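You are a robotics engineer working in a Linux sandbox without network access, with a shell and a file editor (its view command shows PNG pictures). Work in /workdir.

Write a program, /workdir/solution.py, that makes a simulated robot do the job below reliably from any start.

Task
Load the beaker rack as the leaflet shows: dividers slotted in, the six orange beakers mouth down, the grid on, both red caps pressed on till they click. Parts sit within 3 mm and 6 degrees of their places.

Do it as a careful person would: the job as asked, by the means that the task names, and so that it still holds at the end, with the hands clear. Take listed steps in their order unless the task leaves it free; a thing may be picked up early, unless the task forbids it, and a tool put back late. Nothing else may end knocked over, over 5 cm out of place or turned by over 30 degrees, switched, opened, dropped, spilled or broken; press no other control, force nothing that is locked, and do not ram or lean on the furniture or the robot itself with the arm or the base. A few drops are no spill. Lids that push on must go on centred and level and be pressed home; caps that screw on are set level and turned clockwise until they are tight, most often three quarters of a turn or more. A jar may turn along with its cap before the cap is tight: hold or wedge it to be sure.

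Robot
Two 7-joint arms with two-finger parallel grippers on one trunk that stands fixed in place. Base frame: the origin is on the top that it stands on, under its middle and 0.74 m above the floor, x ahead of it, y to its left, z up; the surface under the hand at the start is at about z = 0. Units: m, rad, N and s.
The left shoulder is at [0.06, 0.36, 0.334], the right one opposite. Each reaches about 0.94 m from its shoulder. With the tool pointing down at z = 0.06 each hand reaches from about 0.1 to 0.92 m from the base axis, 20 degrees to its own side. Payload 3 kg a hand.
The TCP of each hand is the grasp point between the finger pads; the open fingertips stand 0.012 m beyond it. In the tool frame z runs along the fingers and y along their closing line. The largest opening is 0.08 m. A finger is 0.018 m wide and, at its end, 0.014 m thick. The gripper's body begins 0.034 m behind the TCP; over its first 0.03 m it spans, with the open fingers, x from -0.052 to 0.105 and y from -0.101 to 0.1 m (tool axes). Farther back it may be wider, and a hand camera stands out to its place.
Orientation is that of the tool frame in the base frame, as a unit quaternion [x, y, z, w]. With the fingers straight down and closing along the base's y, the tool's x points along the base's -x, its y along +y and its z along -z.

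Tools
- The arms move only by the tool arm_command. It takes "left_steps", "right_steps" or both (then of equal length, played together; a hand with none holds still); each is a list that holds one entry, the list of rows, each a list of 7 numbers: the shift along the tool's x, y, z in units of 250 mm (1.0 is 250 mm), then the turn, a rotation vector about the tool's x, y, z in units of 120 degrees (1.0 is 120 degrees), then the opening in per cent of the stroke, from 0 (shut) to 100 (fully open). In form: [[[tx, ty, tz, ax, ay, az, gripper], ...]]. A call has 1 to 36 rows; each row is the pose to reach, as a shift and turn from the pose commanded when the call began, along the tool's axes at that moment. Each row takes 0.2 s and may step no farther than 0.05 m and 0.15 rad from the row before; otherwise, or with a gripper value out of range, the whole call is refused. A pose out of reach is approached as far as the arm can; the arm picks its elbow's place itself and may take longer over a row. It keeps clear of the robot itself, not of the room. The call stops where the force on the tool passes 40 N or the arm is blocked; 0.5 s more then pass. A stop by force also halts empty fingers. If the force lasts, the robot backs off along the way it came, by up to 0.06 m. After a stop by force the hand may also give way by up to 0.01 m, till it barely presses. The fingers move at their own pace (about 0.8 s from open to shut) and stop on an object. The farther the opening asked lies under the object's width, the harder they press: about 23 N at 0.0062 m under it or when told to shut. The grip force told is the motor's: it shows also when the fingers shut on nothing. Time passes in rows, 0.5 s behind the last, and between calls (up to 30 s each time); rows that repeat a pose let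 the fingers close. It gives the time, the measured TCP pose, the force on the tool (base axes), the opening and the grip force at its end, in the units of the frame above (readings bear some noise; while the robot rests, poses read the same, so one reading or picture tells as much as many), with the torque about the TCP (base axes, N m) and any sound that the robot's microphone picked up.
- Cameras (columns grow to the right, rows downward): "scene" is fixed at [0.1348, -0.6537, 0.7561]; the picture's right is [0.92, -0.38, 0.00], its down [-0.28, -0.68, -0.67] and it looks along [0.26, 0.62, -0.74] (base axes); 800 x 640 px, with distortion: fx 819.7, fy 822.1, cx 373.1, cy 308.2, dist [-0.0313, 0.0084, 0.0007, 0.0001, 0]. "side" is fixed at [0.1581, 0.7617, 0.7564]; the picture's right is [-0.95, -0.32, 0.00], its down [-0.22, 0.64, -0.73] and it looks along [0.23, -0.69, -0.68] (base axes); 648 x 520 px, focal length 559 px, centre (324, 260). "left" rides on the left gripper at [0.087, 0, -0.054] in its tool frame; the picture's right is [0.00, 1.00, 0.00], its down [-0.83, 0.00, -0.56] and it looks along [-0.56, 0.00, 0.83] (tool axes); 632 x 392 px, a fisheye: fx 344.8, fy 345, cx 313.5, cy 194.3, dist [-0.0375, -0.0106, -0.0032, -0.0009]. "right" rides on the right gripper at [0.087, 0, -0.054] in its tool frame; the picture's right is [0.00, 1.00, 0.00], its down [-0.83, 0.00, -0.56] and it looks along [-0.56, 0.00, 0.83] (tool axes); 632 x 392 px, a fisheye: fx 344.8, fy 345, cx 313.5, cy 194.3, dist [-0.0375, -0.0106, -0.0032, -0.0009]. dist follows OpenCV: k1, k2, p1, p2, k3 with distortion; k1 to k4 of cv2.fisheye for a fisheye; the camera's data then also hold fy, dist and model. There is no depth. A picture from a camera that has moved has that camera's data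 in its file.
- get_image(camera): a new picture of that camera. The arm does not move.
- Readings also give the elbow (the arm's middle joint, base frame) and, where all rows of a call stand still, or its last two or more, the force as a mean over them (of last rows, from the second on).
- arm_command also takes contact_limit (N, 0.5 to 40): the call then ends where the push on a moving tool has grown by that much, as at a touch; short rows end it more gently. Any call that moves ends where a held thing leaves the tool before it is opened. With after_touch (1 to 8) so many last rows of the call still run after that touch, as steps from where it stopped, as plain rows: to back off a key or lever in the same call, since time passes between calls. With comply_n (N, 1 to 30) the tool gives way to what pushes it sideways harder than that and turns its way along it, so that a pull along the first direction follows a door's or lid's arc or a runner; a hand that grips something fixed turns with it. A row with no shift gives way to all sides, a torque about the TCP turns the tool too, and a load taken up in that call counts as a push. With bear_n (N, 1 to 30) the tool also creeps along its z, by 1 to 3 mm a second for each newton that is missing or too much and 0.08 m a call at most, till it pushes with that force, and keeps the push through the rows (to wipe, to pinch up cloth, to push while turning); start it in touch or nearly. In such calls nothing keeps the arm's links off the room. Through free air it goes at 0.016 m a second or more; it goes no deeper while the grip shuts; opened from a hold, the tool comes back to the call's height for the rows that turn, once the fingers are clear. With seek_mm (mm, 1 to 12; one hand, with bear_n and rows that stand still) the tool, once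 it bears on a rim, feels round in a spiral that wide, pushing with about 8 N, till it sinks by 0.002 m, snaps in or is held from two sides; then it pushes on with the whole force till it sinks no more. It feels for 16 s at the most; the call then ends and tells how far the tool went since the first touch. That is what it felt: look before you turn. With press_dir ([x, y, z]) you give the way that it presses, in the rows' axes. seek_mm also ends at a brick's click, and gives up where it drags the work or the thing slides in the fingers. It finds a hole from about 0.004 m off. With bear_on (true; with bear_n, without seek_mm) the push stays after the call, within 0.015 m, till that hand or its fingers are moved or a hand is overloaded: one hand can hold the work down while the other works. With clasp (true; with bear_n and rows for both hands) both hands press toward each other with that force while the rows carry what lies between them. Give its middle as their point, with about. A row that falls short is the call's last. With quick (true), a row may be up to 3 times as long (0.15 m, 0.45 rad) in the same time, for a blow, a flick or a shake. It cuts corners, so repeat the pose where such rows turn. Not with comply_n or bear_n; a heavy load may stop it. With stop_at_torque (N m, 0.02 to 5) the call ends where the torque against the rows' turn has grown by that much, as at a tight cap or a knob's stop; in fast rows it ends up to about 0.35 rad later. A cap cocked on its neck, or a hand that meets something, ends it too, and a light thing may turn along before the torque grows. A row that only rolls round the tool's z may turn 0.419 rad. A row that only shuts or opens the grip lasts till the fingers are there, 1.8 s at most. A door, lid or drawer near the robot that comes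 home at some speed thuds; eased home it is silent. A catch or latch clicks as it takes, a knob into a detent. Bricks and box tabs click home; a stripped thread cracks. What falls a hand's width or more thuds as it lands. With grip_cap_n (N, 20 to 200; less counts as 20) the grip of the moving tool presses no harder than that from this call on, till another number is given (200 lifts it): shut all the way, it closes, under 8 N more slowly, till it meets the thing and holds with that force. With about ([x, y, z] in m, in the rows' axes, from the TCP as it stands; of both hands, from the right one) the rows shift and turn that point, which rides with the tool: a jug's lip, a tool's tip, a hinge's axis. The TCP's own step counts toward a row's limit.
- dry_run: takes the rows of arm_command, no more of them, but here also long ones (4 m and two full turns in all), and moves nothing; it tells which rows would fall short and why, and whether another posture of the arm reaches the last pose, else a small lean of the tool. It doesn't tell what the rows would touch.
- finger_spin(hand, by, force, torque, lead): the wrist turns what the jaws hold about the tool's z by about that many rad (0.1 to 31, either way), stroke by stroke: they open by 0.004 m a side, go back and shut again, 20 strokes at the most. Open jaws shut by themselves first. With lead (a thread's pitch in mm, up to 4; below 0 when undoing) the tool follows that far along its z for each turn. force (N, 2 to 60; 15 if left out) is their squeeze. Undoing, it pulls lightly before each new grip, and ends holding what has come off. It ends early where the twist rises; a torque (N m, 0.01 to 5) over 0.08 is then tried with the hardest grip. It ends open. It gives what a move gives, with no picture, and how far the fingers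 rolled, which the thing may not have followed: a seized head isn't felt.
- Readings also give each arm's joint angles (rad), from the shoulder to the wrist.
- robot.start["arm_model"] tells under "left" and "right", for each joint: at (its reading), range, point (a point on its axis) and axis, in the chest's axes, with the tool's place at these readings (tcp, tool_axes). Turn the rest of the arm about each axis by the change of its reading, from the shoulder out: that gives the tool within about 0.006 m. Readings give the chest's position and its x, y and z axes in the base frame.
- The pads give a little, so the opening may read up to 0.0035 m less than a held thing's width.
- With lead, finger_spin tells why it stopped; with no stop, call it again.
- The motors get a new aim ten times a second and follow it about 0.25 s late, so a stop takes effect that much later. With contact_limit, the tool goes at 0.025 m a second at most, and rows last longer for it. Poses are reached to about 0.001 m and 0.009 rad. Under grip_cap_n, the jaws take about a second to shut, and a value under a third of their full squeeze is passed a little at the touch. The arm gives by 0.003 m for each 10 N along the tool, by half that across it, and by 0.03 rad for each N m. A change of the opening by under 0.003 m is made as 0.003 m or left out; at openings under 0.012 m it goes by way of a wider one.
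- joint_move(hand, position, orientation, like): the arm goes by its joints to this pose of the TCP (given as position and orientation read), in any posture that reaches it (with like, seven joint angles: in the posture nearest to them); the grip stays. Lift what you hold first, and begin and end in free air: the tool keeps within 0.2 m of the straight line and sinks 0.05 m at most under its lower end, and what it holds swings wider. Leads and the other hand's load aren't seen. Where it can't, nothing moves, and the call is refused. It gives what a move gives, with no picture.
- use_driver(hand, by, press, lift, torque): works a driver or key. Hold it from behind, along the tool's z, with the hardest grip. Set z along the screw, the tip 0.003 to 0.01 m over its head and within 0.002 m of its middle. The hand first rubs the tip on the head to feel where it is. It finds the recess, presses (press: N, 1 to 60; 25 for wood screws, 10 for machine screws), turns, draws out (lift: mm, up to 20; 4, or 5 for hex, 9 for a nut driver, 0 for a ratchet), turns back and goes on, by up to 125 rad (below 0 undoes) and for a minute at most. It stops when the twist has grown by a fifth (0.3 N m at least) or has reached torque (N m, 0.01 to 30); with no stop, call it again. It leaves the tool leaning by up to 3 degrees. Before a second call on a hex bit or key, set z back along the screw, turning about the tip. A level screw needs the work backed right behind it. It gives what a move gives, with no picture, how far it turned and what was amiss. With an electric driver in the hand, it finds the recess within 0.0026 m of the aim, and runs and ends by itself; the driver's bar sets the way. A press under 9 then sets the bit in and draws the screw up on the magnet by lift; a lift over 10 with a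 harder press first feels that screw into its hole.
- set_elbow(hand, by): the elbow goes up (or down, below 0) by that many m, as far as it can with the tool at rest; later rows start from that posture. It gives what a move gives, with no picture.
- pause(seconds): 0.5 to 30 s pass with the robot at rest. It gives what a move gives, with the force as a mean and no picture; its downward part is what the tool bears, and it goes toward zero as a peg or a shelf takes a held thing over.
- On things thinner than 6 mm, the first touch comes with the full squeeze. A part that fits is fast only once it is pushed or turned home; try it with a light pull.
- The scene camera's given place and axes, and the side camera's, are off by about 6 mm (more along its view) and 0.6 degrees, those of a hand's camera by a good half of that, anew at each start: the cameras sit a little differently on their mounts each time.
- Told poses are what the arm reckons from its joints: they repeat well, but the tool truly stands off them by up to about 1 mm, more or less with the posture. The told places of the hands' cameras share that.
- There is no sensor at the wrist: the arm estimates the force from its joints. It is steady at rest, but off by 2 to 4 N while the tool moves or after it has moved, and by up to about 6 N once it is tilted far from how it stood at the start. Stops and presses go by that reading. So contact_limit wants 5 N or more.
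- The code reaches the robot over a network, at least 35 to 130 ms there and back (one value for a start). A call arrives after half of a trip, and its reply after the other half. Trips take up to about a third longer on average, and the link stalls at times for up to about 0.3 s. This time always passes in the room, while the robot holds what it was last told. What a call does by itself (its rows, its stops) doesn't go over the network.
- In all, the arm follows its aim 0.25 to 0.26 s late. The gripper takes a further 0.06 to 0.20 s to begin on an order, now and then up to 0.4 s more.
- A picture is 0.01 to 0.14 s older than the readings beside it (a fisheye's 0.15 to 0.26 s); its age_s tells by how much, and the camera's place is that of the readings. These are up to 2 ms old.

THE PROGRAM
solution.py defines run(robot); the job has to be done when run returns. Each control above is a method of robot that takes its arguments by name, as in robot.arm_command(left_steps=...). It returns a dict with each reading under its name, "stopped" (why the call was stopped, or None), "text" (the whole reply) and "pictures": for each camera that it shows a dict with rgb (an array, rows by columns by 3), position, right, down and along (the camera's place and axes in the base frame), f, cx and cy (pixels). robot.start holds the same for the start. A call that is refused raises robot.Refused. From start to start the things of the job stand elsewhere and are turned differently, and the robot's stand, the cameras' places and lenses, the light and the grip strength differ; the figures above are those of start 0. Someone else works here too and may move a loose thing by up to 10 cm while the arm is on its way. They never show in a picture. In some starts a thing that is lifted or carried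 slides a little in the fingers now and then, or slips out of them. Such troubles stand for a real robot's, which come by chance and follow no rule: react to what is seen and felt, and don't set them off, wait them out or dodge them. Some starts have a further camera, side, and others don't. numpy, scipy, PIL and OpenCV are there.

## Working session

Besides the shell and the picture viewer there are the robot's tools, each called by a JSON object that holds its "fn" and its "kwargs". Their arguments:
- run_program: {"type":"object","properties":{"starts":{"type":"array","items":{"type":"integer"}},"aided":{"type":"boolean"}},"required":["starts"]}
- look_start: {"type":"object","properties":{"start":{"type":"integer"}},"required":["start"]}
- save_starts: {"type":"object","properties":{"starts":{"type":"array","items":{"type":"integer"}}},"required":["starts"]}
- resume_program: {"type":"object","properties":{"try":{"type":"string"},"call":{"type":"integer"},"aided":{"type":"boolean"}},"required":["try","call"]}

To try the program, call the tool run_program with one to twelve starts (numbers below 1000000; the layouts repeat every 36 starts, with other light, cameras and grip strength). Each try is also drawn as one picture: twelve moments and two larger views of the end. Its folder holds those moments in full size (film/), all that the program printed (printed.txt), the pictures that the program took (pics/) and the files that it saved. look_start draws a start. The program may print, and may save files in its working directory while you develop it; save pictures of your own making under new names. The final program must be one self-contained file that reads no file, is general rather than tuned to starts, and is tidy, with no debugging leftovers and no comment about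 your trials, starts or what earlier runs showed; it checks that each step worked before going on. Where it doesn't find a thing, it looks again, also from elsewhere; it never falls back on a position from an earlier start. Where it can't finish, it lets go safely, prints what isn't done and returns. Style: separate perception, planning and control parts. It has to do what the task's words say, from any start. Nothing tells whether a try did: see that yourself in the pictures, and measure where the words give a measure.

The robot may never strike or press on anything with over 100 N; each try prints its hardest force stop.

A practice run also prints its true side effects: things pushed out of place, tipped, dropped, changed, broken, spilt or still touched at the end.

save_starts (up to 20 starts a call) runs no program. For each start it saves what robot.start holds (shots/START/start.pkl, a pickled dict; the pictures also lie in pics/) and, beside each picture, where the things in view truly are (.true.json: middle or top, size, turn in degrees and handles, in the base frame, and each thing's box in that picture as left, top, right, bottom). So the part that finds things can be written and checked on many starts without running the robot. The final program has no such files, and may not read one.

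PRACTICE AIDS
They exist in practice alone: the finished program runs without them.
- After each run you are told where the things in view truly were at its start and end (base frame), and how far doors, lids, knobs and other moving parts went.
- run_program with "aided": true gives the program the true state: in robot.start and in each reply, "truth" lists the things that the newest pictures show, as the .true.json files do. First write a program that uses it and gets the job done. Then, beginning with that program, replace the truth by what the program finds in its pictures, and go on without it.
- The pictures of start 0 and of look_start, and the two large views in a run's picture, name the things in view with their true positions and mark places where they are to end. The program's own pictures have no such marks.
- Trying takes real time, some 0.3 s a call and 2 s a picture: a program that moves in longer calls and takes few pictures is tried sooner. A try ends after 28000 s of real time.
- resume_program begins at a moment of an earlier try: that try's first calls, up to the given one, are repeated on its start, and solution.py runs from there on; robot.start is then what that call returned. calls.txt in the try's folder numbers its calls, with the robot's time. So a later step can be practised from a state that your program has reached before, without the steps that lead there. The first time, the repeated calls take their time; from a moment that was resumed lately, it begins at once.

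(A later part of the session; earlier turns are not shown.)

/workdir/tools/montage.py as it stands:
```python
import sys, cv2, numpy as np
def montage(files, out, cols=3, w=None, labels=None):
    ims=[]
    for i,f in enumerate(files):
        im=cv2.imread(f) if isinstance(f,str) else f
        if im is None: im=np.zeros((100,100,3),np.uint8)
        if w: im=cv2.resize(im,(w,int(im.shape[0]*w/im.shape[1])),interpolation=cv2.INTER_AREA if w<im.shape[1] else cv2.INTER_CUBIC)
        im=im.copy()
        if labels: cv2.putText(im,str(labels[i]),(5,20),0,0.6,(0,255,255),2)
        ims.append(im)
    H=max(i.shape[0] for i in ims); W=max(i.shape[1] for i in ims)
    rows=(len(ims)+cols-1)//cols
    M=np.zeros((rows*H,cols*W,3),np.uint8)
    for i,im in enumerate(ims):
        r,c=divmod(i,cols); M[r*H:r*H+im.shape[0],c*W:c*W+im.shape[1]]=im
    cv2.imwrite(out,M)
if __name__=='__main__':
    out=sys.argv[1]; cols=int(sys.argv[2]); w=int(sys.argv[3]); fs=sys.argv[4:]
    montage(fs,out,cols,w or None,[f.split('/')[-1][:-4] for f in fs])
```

```bash
cd /workdir; ls runs/004_start6 runs/004_start6/pics; cat runs/004_start6/printed.txt | cut -c1-330 | head -80; head -20 runs/004_start6/calls.txt | cut -c1-200
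```

```text
runs/004_start6:
calls.txt
film
film.png
pics
printed.txt
solution.py
x_beak0.pkl
x_beak1.pkl
x_cap0.pkl
x_div0.pkl
x_div1.pkl
x_div2.pkl
x_div3.pkl
x_div4.pkl
x_div5.pkl
x_grid0.pkl
x_grid1.pkl
x_leaf0.pkl
x_leaf1.pkl
x_rack0.pkl
x_rack1.pkl
x_rack2.pkl
x_rack3.pkl
x_rack4.pkl
x_scene.pkl

runs/004_start6/pics:
000_left.json
000_left.png
000_right.json
000_right.png
000_scene.json
000_scene.png
000_side.json
000_side.png
007_right.json
007_right.png
010_right.json
010_right.png
012_right.json
012_right.png
014_right.json
014_right.png
018_right.json
018_right.png
020_right.json
020_right.png
023_right.json
023_right.png
027_right.json
027_right.png
029_right.json
029_right.png
032_right.json
032_right.png
035_right.json
035_right.png
038_left.json
038_left.png
041_left.json
041_left.png
043_left.json
043_left.png
046_left.json
046_left.png
050_left.json
050_left.png
052_left.json
052_left.png
057_left.json
057_left.png
058_scene.json
058_scene.png
[{'name': 'small blue beaker rack', 'centre': [0.255, -0.011, 0.057], 'size': [0.242, 0.142, 0.108], 'yaw': -160.0, 'tilt': 0, 'foot_top_z': [0.003, 0.111]}, {'name': 'long divider', 'centre': [0.335, 0.228, 0.036], 'size': [0.199, 0.004, 0.056], 'yaw': 0.0, 'tilt': 0, 'foot_top_z': [0.008, 0.064]}, {'name': 'short divider', 'ce
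right to [ 0.6181 -0.2486  0.4   ] err mm [-0.4  0.2  0.3] rot [ 0.   -0.11  0.  ] stop None F [-0.5, 0.2, -1.1] w 0.08 0.1 q [0.103, 0.023, 0.094, 1.862, -0.002, 1.255, 0.199] t 1.2 []
time: 1.2
left_position: [0.6265, 0.215, 0.3437]
left_orientation: [0.0, 1.0, 0.0, 0.0]
left_ft_force: [0.2, 0.1, 0.0]
left_moment: [0.0, 0.03, 0.01]
left_width: 0.08
left_finger_force: 0.0
left_joint angles: [0.159, 0.101, 0.096, 1.911, -0.01, 1.129, 0.258]
left_elbow: [0.1712, 0.334, 0.6401]
right_position: [0.6177, -0.2484, 0.4003]
right_orientation: [0.0, 1.0, 0.0, 0.001]
right_ft_force: [-0.5, 0.2, -1.1]
right_moment: [-0.11, 0.03, 0.14]
right_width: 0.08
right_finger_force: 0.1
right_joint angles: [0.103, 0.023, 0.094, 1.862, -0.002, 1.255, 0.199]
right_elbow: [0.148, -0.3431, 0.6478]
right joints allow a turn about the tool's z of: [1.745, -3.84]
chest position: [0.0, 0.0001, 0.3341]
chest axes: [[1.0, 0.0, 0.0], [0.0, 1.0, 0.0], [0.0, 0.0, 1.0]]
left to [0.6265 0.215  0.4   ] err mm [-0.5  0.4 -0.5] rot [ 0.   -0.11  0.  ] stop None F [-0.9, -0.6, -1.0] w 0.08 0.0 q [0.157, 0.072, 0.096, 1.805, -0.007, 1.265, 0.255] t 2.5 []
left to [0.4 0.4 0.4] err mm [0.3 0.1 0.8] rot [0.   0.11 0.  ] stop None F [-0.6, -0.1, -1.0] w 0.08 0.1 q [0.007, -0.693, -0.101, 2.529, -0.066, 1.304, -0.052] t 5.2 []
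right to [ 0.45 -0.1   0.4 ] err mm [-0.6 -0.6 -0.1] rot [-0.11 -0.23 -0.11] stop None F [0.7, -0.3, -0.7] w 0.08 0.1 q [0.271, -0.298, 0.288, 2.203, 0.086, 1.223, 0.518] t 6.9 []
right to [ 0.5451 -0.11    0.2619] err mm [-0.1  1.4 -0.1] rot [-0.11  0.36 -0.01] stop None F [-1.2, 1.0, -0.4] w 0.08 0.1 q [0.206, 0.019, 0.286, 2.283, -0.133, 0.698, 0.588] t 8.3 []
right to [0.5451 0.09   0.2619] err mm [ 0.9 -2.1  1.3] rot [ 0.31 -0.1   0.37] stop None F [-0.4, 0.8, -0.8] w 0.08 0.0 q [0.438, 0.361, 0.365, 1.822, -0.321, 0.871, 0.962] t 10.8 []
taken ['stopped', 'text', 'taken', 'truth', 'pictures']
right to [ 0.2633 -0.01    0.2495] err mm [-1.2  2.8 -0.9] rot [ 0.15 -0.08 -0.49] stop None F [0.6, -1.7, 0.4] w 0.08 0.0 q [0.445, -0.218, 0.489, 2.487, 0.424, 1.103, 0.677] t 13.7 []
right to [0.2595 0.0116 0.1495] err mm [-0.1  0.3 -0.2] rot [-0.1   0.34  0.36] stop None F [-0.2, -0.7, 1.9] w 0.08 0.1 q [0.469, 0.105, 0.536, 2.452, 0.208, 0.895, 0.501] t 15.0 []
right to [ 0.25 -0.01  0.25] err mm [-0.3  0.1  0.6] rot [-0.15 -0.49  0.04] stop None F [0.3, -1.4, -0.2] w 0.08 0.1 q [0.527, -0.394, 0.56, 2.655, 0.265, 0.843, 0.524] t 16.4 []
right to [ 0.25 -0.01  0.17] err mm [-0.4 -0.1  0.1] rot [ 0.07  0.25 -0.42] stop None F [0.5, -0.4, 0.4] w 0.08 0.1 q [0.476, -0.175, 0.628, 2.721, 0.197, 0.572, 0.588] t 17.4 []
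right to [ 0.25 -0.01  0.17] err mm [ 0.3  0.  -0.8] rot [-0.07 -0.09  0.68] stop None F [-0.3, 0.2, -0.3] w 0.08 0.0 q [0.654, -0.155, 0.44, 2.724, 0.119, 0.56, -0.944] t 20.5 []
right to [ 0.25 -0.01  0.07] err mm [-0.3  0.2  0.7] rot [ 0.19 -0.13 -0.62] stop None F [-1.0, -0.1, 1.1] w 0.08 0.0 q [0.648, 0.195, 0.363, 2.714, -0.284, 0.251, -0.63] t 22.6 []
right to [ 0.25 -0.01  0.2 ] err mm [ 0.4 -0.3 -0.4] rot [-0.06  0.32 -0.05] stop None F [0.6, 1.3, -0.6] w 0.08 0.0 q [0.6, -0.248, 0.496, 2.702, 0.194, 0.674, -0.99] t 24.7 []
right to [0.48  0.035 0.2  ] err mm [0.1 2.1 0.3] rot [-0.23 -0.23 -0.23] stop None F [-1.1, -0.2, -1.4] w 0.08 0.0 q [0.422, 0.269, 0.346, 2.096, -0.134, 0.794, 0.853] t 28.2 []
right to [0.47  0.035 0.08 ] err mm [ 0.  -0.3 -0.4] rot [0.11 0.   0.34] stop None F [-0.8, -0.1, -1.5] w 0.08 0.1 q [0.478, 0.492, 0.276, 2.14, -0.251, 0.538, 0.934] t 29.5 []
right to [0.45  0.035 0.3  ] err mm [-0.1 -0.5  0.7] rot [ 0.23 -0.11  0.23] stop None F [0.7, 0.0, -0.8] w 0.08 0.1 q [0.415, 0.054, 0.38, 2.093, -0.023, 0.997, 0.803] t 31.2 []
right to [ 0.4 -0.2  0.3] err mm [-0.8 -0.2  0.4] rot [ 0.23  0.23 -0.11] stop None F [1.4, 0.1, -1.0] w 0.08 0.1 q [0.291, -0.501, 0.143, 2.653, 0.087, 0.99, 0.372] t 33.1 []
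right to [ 0.348 -0.169  0.14 ] err mm [ 0.2 -0.3  0.2] rot [-0.34  0.   -0.34] stop None F [0.5, -1.2, 0.8] w 0.08 0.1 q [0.337, -0.201, 0.281, 2.896, 0.117, 0.443, 0.511] t 34.6 []
right to [ 0.35 -0.35  0.35] err mm [ 1.1 -0.1  0.5] rot [ 0.23 -0.11  0.46] stop None F [1.5, -0.3, -1.4] w 0.08 0.1 q [0.138, -0.869, -0.091, 2.761, -0.07, 1.246, 0.091] t 36.7 []
left to [0.335 0.28  0.25 ] err mm [-0.8  0.1 -0.2] rot [ 0.23 -0.11  0.11] stop None F [-0.2, 0.1, -1.4] w 0.08 0.1 q [0.176, -0.771, 0.127, 2.974, 0.105, 0.937, 0.206] t 38.3 []
left to [0.335 0.25  0.12 ] err mm [ 0.3 -0.4  0.5] rot [0.11 0.11 0.  ] stop None F [-1.6, 0.0, -0.5] w 0.08 0.0 q [-0.134, -0.295, 0.675, 3.028, 0.496, 0.391, 0.056] t 39.9 []
left to [0.335 0.3   0.12 ] err mm [-0.3 -0.6 -0.6] rot [-0.41 -0.08 -0.  ] stop None F [-0.3, -1.2, -1.2] w 0.08 0.0 q [-0.578, -0.464, 1.089, 3.032, 0.93, 0.525, -1.965] t 43.8 []
left to [0.335 0.36  0.08 ] err mm [-0.1  0.1  0.2] rot [ 0.16  0.   -0.32] stop None F [-0.6, -0.7, -0.5] w 0.08 0.1 q [-1.061, -0.199, 1.353, 3.032, 0.908, 0.246, -2.183] t 44.9 []
left to [0.335 0.3   0.2  ] err mm [-0.1  0.7  0. ] rot [-0.11 -0.11  0.34] stop None F [-0.5, 0.3, -0.6] w 0.08 0.1 q [-0.653, -1.072, 1.068, 2.974, 1.0, 1.157, -0.489] t 48.0 []
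left to [0.335 0.23  0.15 ] err mm [ 0.2 -0.3 -0.4] rot [-0.07  0.09  0.02] stop None F [-0.7, 0.0, -1.0] w 0.08 0.0 q [-0.674, -1.194, 1.415, 2.899, 1.326, 1.244, 0.977] t 50.7 []
left to [0.335 0.2   0.08 ] err mm [-0.4  0.4  1. ] rot [ 0.32  0.16 -0.32] stop None F [-0.4, 0.5, -1.0] w 0.08 0.1 q [-0.77, -1.091, 1.712, 2.829, 1.538, 1.073, 1.154] t 51.9 []
left to [0.335 0.23  0.2  ] err mm [-1.   0.3 -0.8] rot [-0.59 -0.19  0.34] stop None F [0.0, -0.9, -0.3] w 0.08 0.1 q [-0.595, -1.182, 1.199, 2.897, 1.131, 1.279, 1.042] t 53.3 []
left to [0.386 0.446 0.2  ] err mm [1.  0.7 1.2] rot [ 0.11  0.34 -0.34] stop None F [-0.6, -0.9, -0.8] w 0.08 0.0 q [-1.094, -0.642, 0.949, 2.841, 0.702, 0.85, -0.768] t 56.1 []
left to [0.386 0.446 0.05 ] err mm [1.4 0.2 0.4] rot [ 0.34 -0.34  0.  ] stop None F [-1.4, -0.5, -0.2] w 0.08 0.0 q [-2.512, -0.253, 2.484, 2.817, 0.911, 0.19, -0.915] t 58.8 []
left to [0.386 0.446 0.3  ] err mm [ 0.1  0.  -0.4] rot [ 0.11 -0.11  0.  ] stop None F [-1.3, -1.2, -0.5] w 0.08 0.1 q [-1.211, -0.981, 0.873, 2.704, 0.724, 1.286, -0.867] t 61.9 []
1 1.2 s arm_command
2 2.5 s arm_command
3 5.2 s arm_command
4 6.9 s arm_command
5 8.3 s arm_command
6 8.4 s get_image
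7 10.8 s arm_command
8 10.9 s get_image
9 13.7 s arm_command
10 13.8 s get_image
11 15.0 s arm_command
12 15.1 s get_image
13 16.4 s arm_command
14 17.4 s arm_command
15 17.5 s get_image
16 20.5 s arm_command
17 20.6 s get_image
18 22.6 s arm_command
19 22.8 s get_image
20 24.7 s arm_command
```

```bash
cd /workdir; python3 - <<'E'
import sys,cv2; sys.path.insert(0,'tools')
from montage import montage
P='runs/004_start6/pics/'
r=lambda n: cv2.rotate(cv2.imread(P+n+'.png'),cv2.ROTATE_180)
montage([r('007_right')[0:392,:],r('010_right')],'tmp/a.png',1,1264)
montage([P+n+'.png' for n in ['012_right','014_right','018_right','020_right']],'tmp/b.png',2,948)
montage([P+n+'.png' for n in ['038_left','041_left','043_left','046_left','050_left','052_left']],'tmp/c.png',2,948)
E
```

```text
(no output)
```

View /workdir/tmp/a.png

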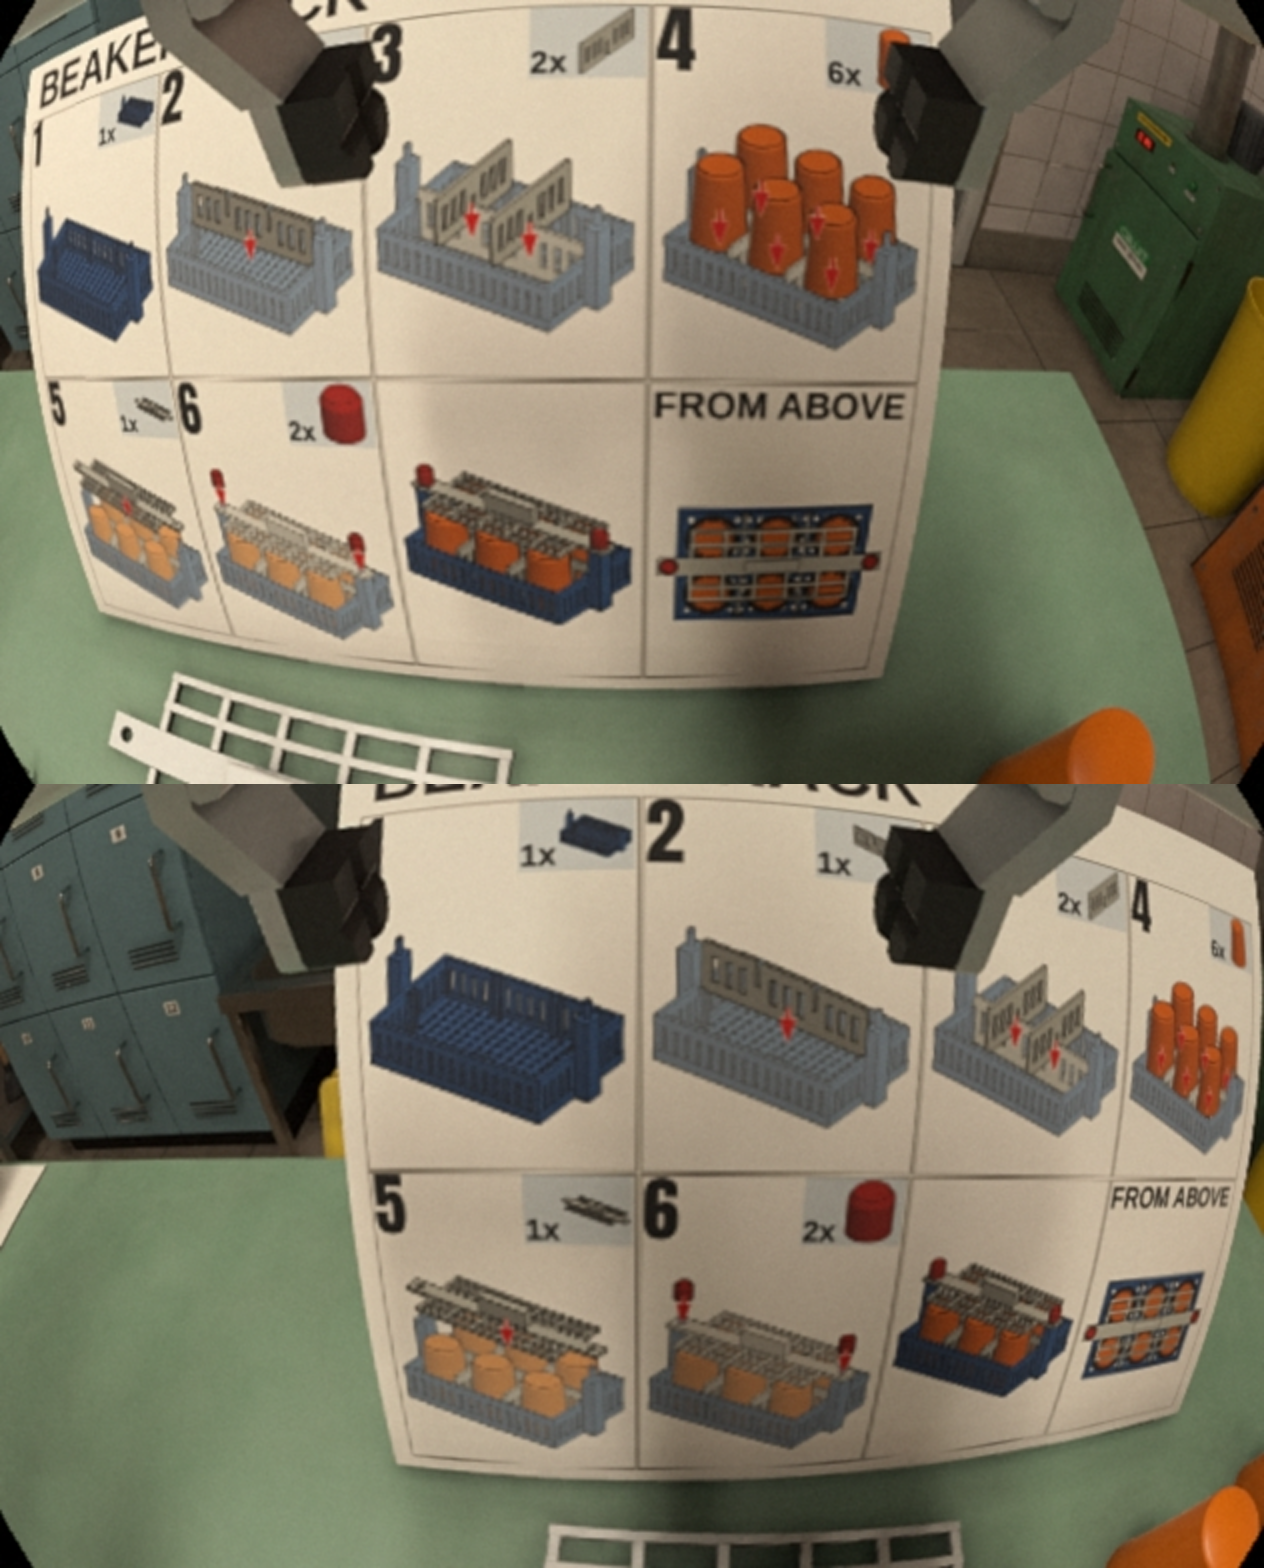

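View /workdir/tmp/b.png

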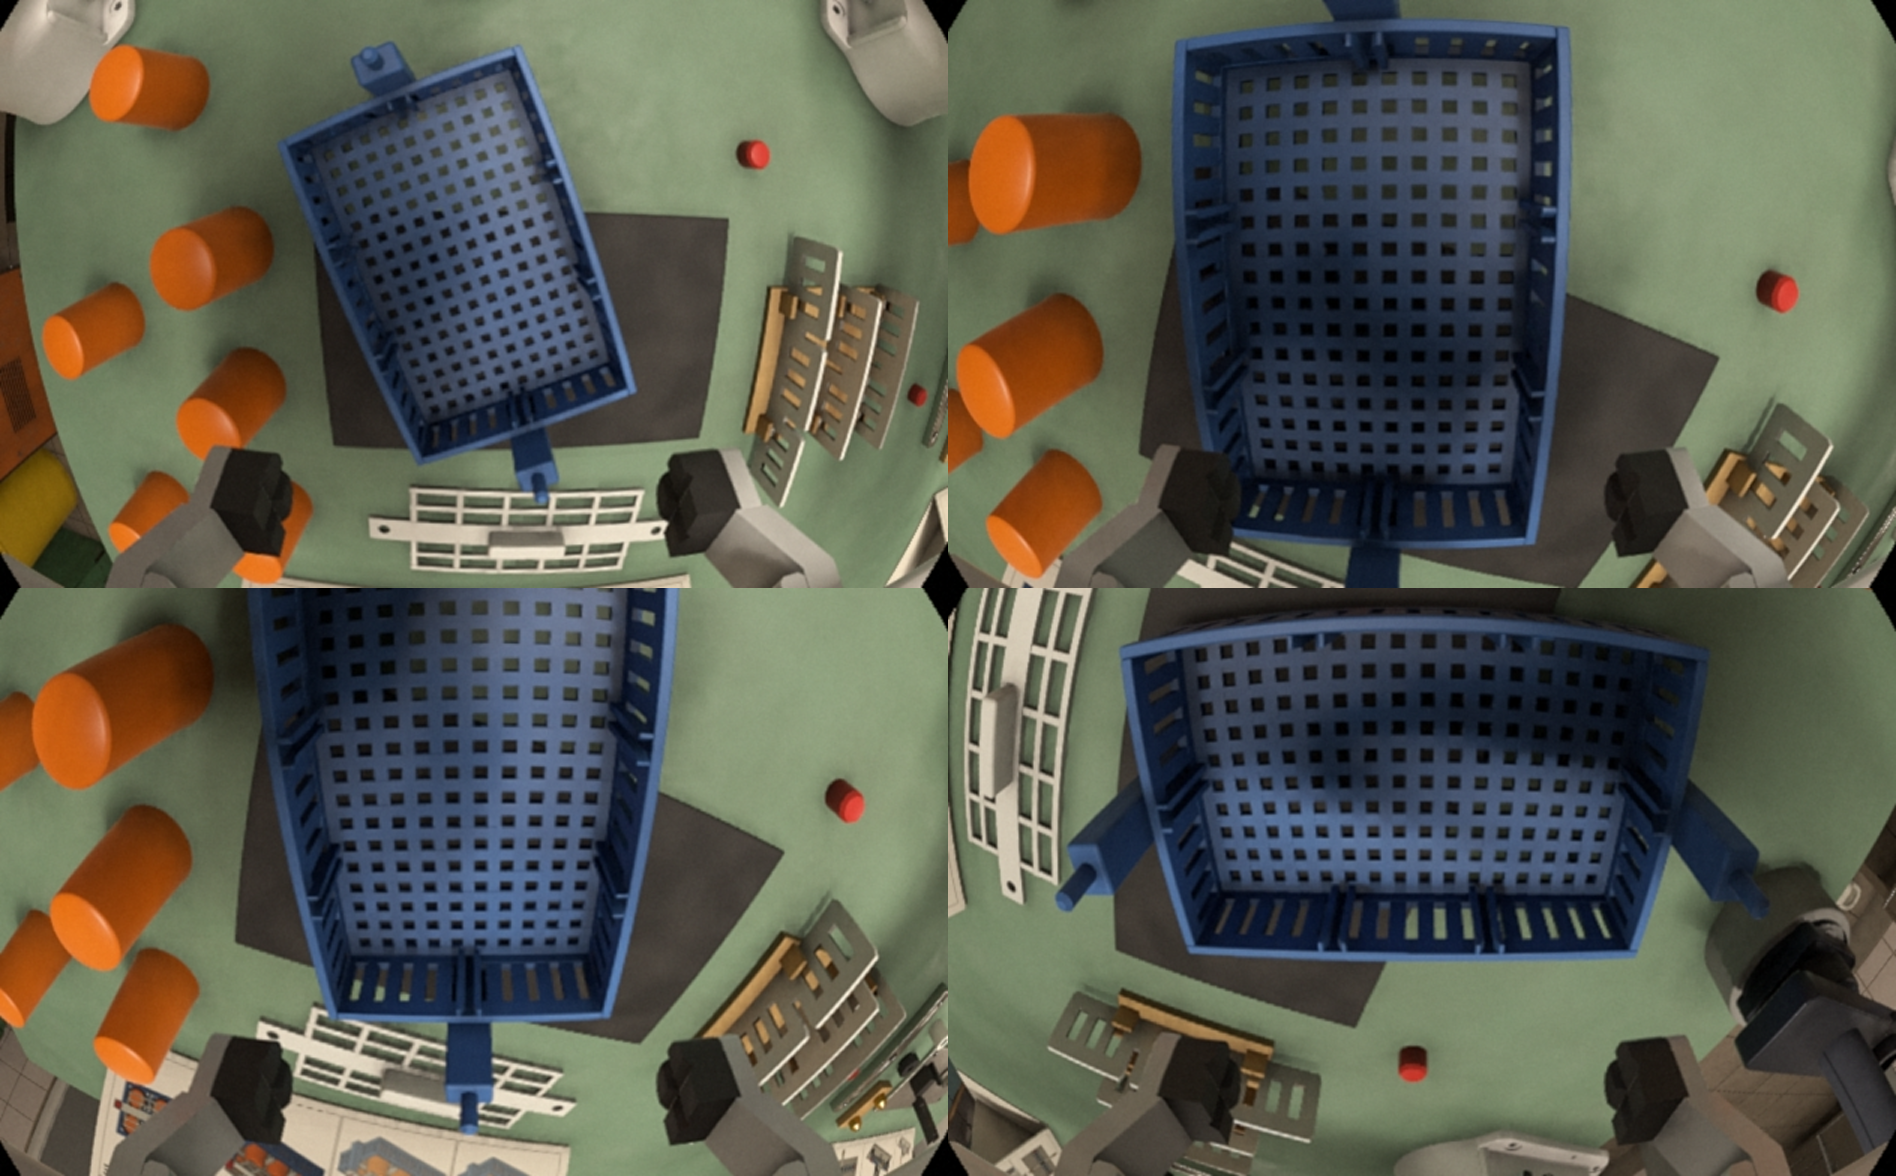

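View /workdir/tmp/c.png

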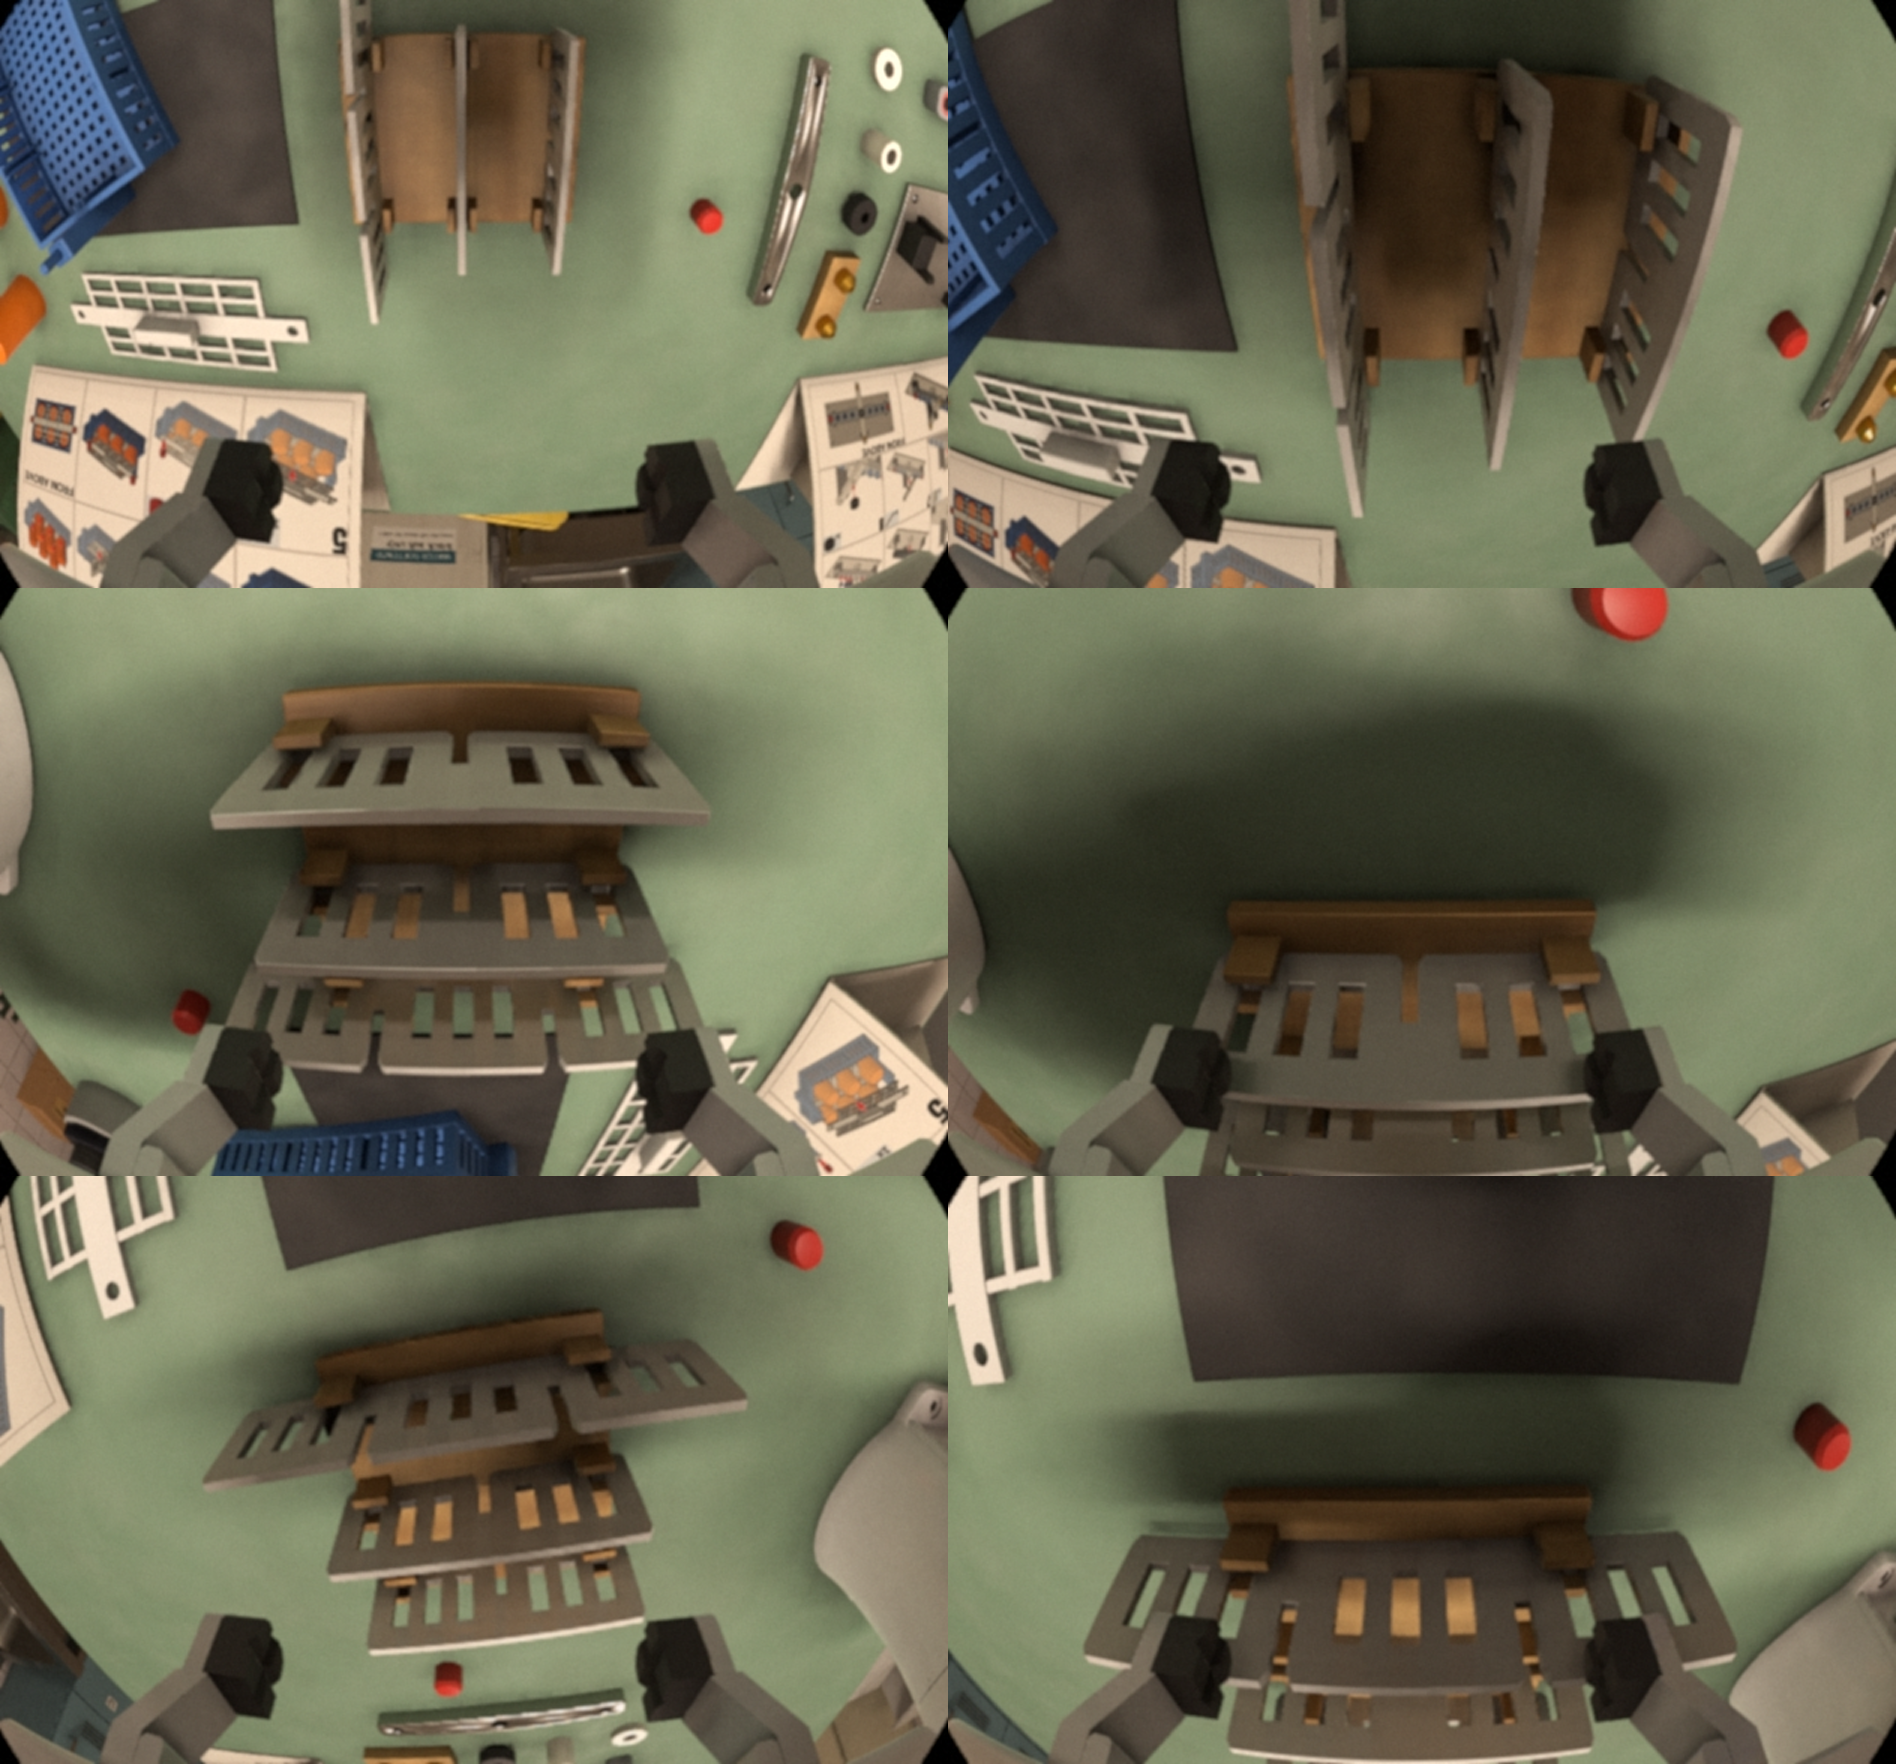

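```bash
cd /workdir; python3 - <<'E'
import sys,cv2; sys.path.insert(0,'tools')
from montage import montage
P='runs/004_start6/pics/'
montage([P+n+'.png' for n in ['023_right','027_right','029_right','032_right','035_right','057_left']],'tmp/c.png',2,948)
E
```

```text
(no output)
```

View /workdir/tmp/c.png

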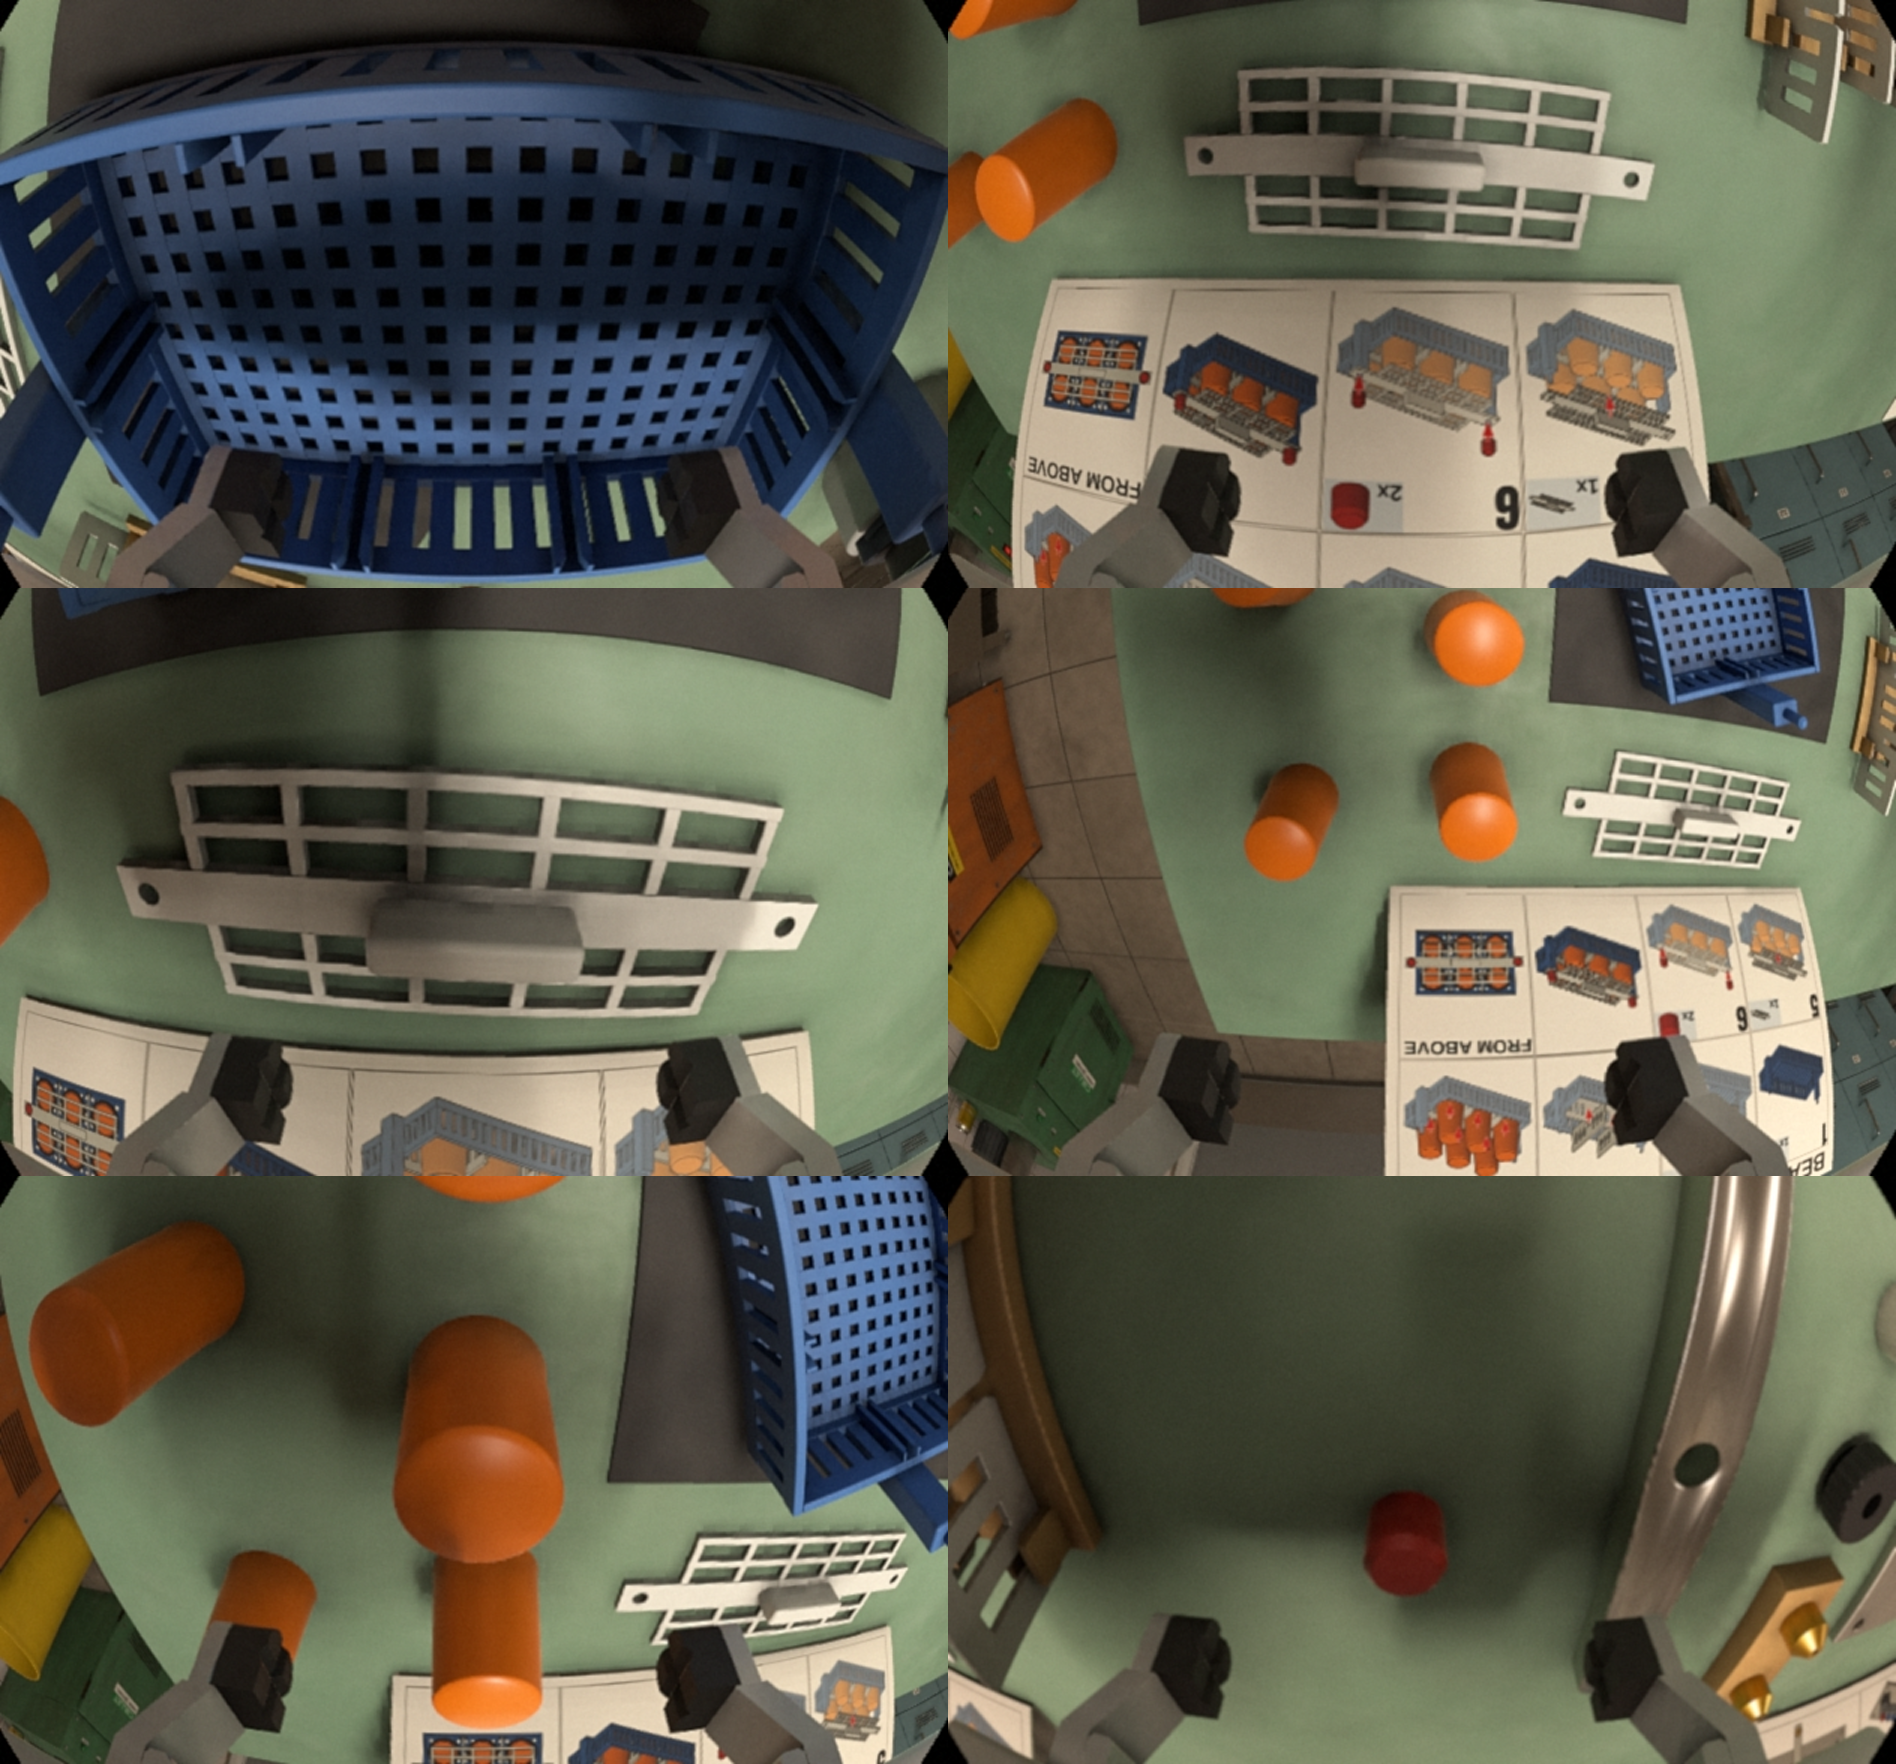

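View /workdir/runs/004_start6/film.png

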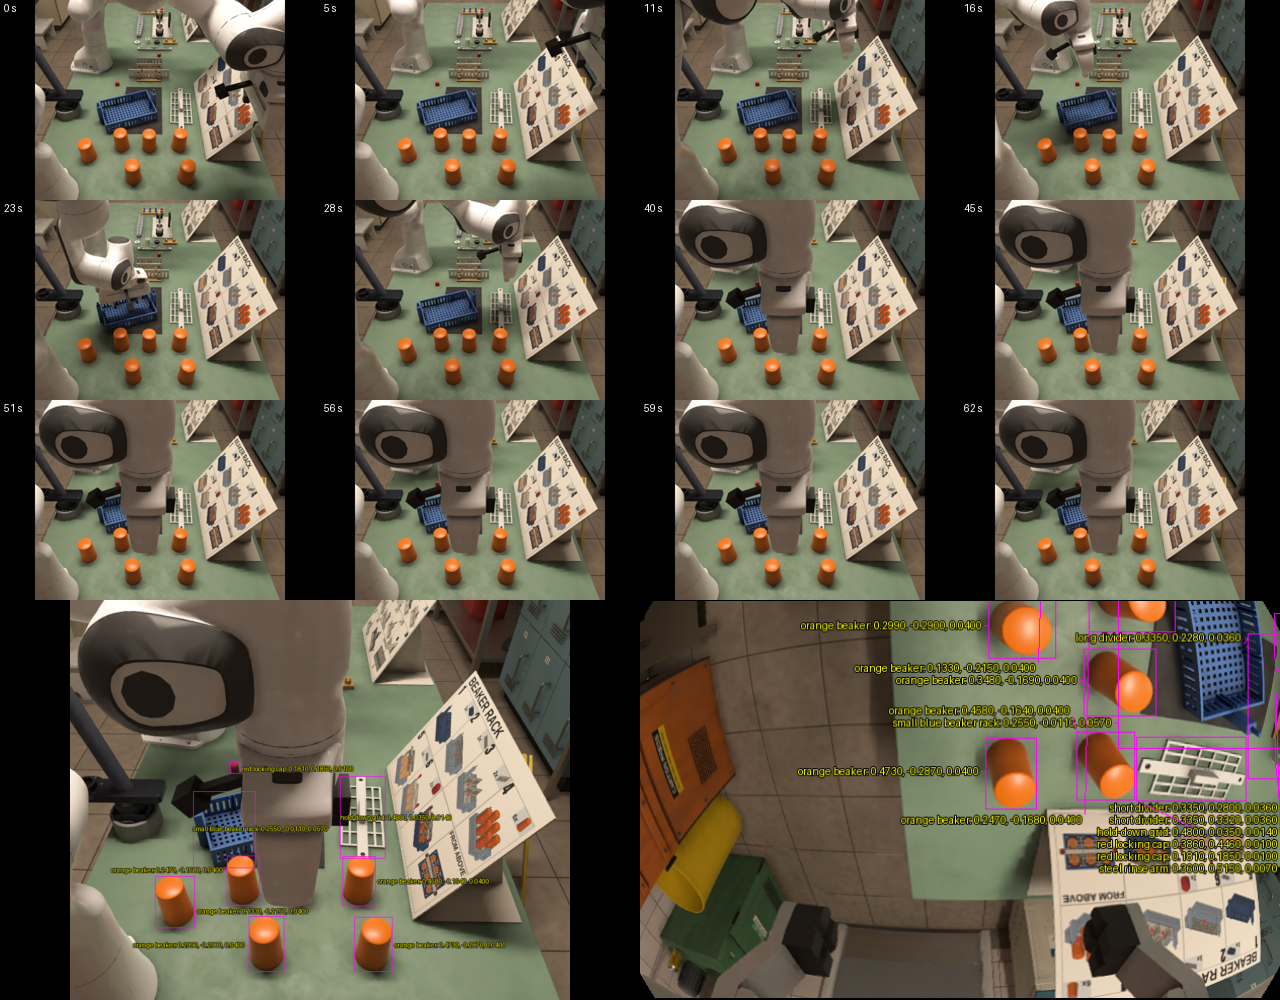

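```bash
cd /workdir; cat > tools/geo.py <<'E'
import numpy as np, cv2, pickle
from scipy.spatial.transform import Rotation as Rot
class View:
    def __init__(s,p,corr=None):
        s.p=p; s.rgb=p['rgb']; s.c=np.array(p['position'],float)
        R=np.array([p['right'],p['down'],p['along']],float).T
        u,_,vt=np.linalg.svd(R); s.R=u@vt
        s.c0,s.R0=s.c.copy(),s.R.copy()
        s.fx=p['f']; s.fy=p.get('fy',p['f']); s.cx=p['cx']; s.cy=p['cy']; s.model=p.get('model','pin'); s.k=np.array(p.get('dist',[0]*5),float)
        if corr is not None: s.correct(corr)
    def correct(s,x):
        s.c=s.c0+s.R0@x[:3]; s.R=s.R0@Rot.from_rotvec(x[3:6]).as_matrix()
    def proj(s,P):
        q=(np.asarray(P,float)-s.c)@s.R
        if s.model=='fisheye':
            r=np.hypot(q[...,0],q[...,1])+1e-12; th=np.arctan2(r,q[...,2]); t2=th*th; k=s.k
            d=th*(1+t2*(k[0]+t2*(k[1]+t2*(k[2]+t2*k[3]))))/r
            return np.stack([s.fx*q[...,0]*d+s.cx,s.fy*q[...,1]*d+s.cy],-1)
        x=q[...,0]/q[...,2]; y=q[...,1]/q[...,2]; r2=x*x+y*y; k=s.k
        g=1+r2*(k[0]+r2*(k[1]+r2*k[4]))
        return np.stack([s.fx*(x*g+2*k[2]*x*y+k[3]*(r2+2*x*x))+s.cx,s.fy*(y*g+k[2]*(r2+2*y*y)+2*k[3]*x*y)+s.cy],-1)
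    def ray(s,uv):
        uv=np.asarray(uv,float); x=(uv[...,0]-s.cx)/s.fx; y=(uv[...,1]-s.cy)/s.fy
        d=np.hypot(x,y)+1e-12; th=d.copy(); k=s.k
        for _ in range(12):
            t2=th*th; th=d/(1+t2*(k[0]+t2*(k[1]+t2*(k[2]+t2*k[3]))))
        return np.stack([x/d*np.sin(th),y/d*np.sin(th),np.cos(th)],-1)@s.R.T
    def plane(s,uv,z):
        r=s.ray(uv); return s.c+r*((z-s.c[2])/r[...,2])[...,None]
    def rect(s,o,ax,ay,hx,hy,res):
        u=np.arange(-hx,hx+1e-9,res); v=np.arange(-hy,hy+1e-9,res)
        P=np.asarray(o)+u[None,:,None]*np.asarray(ax)+v[:,None,None]*np.asarray(ay)
        uv=s.proj(P).astype(np.float32)
        return cv2.remap(s.rgb,uv[...,0],uv[...,1],cv2.INTER_CUBIC)
def load(run,name):
    d=pickle.load(open(f'runs/{run}/x_{name}.pkl','rb')); return View(list(d['pictures'].values())[0])
def gridlines(im,hx,hy,res,step=0.01):
    im=im.copy()
    for k in range(-int(hx/step),int(hx/step)+1):
        x=int(round((hx+k*step)/res)); im[::4,min(x,im.shape[1]-1)]=(255,255,0); cv2.putText(im,str(int(round(k*step*1000))),(x-10,12),0,0.35,(255,0,255),1)
    for k in range(-int(hy/step),int(hy/step)+1):
        y=int(round((hy+k*step)/res)); im[min(y,im.shape[0]-1),::4]=(255,255,0); cv2.putText(im,str(int(round(k*step*1000))),(0,y+3),0,0.35,(255,0,255),1)
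    return im
def save(f,im): cv2.imwrite(f,im[...,::-1])
E
python3 - <<'E'
import sys; sys.path.insert(0,'tools')
from geo import *
a=np.radians(20); ax=np.array([np.cos(a),np.sin(a),0]); ay=np.array([np.sin(a),-np.cos(a),0])
ims=[]
for n in ['rack1','rack3']:
    v=load('004_start6',n)
    ims.append(gridlines(v.rect([0.255,-0.011,0.007],ax,ay,0.13,0.08,0.0002),0.13,0.08,0.0002))
save('tmp/a.png',np.vstack(ims))
E
```

```text
(no output)
```

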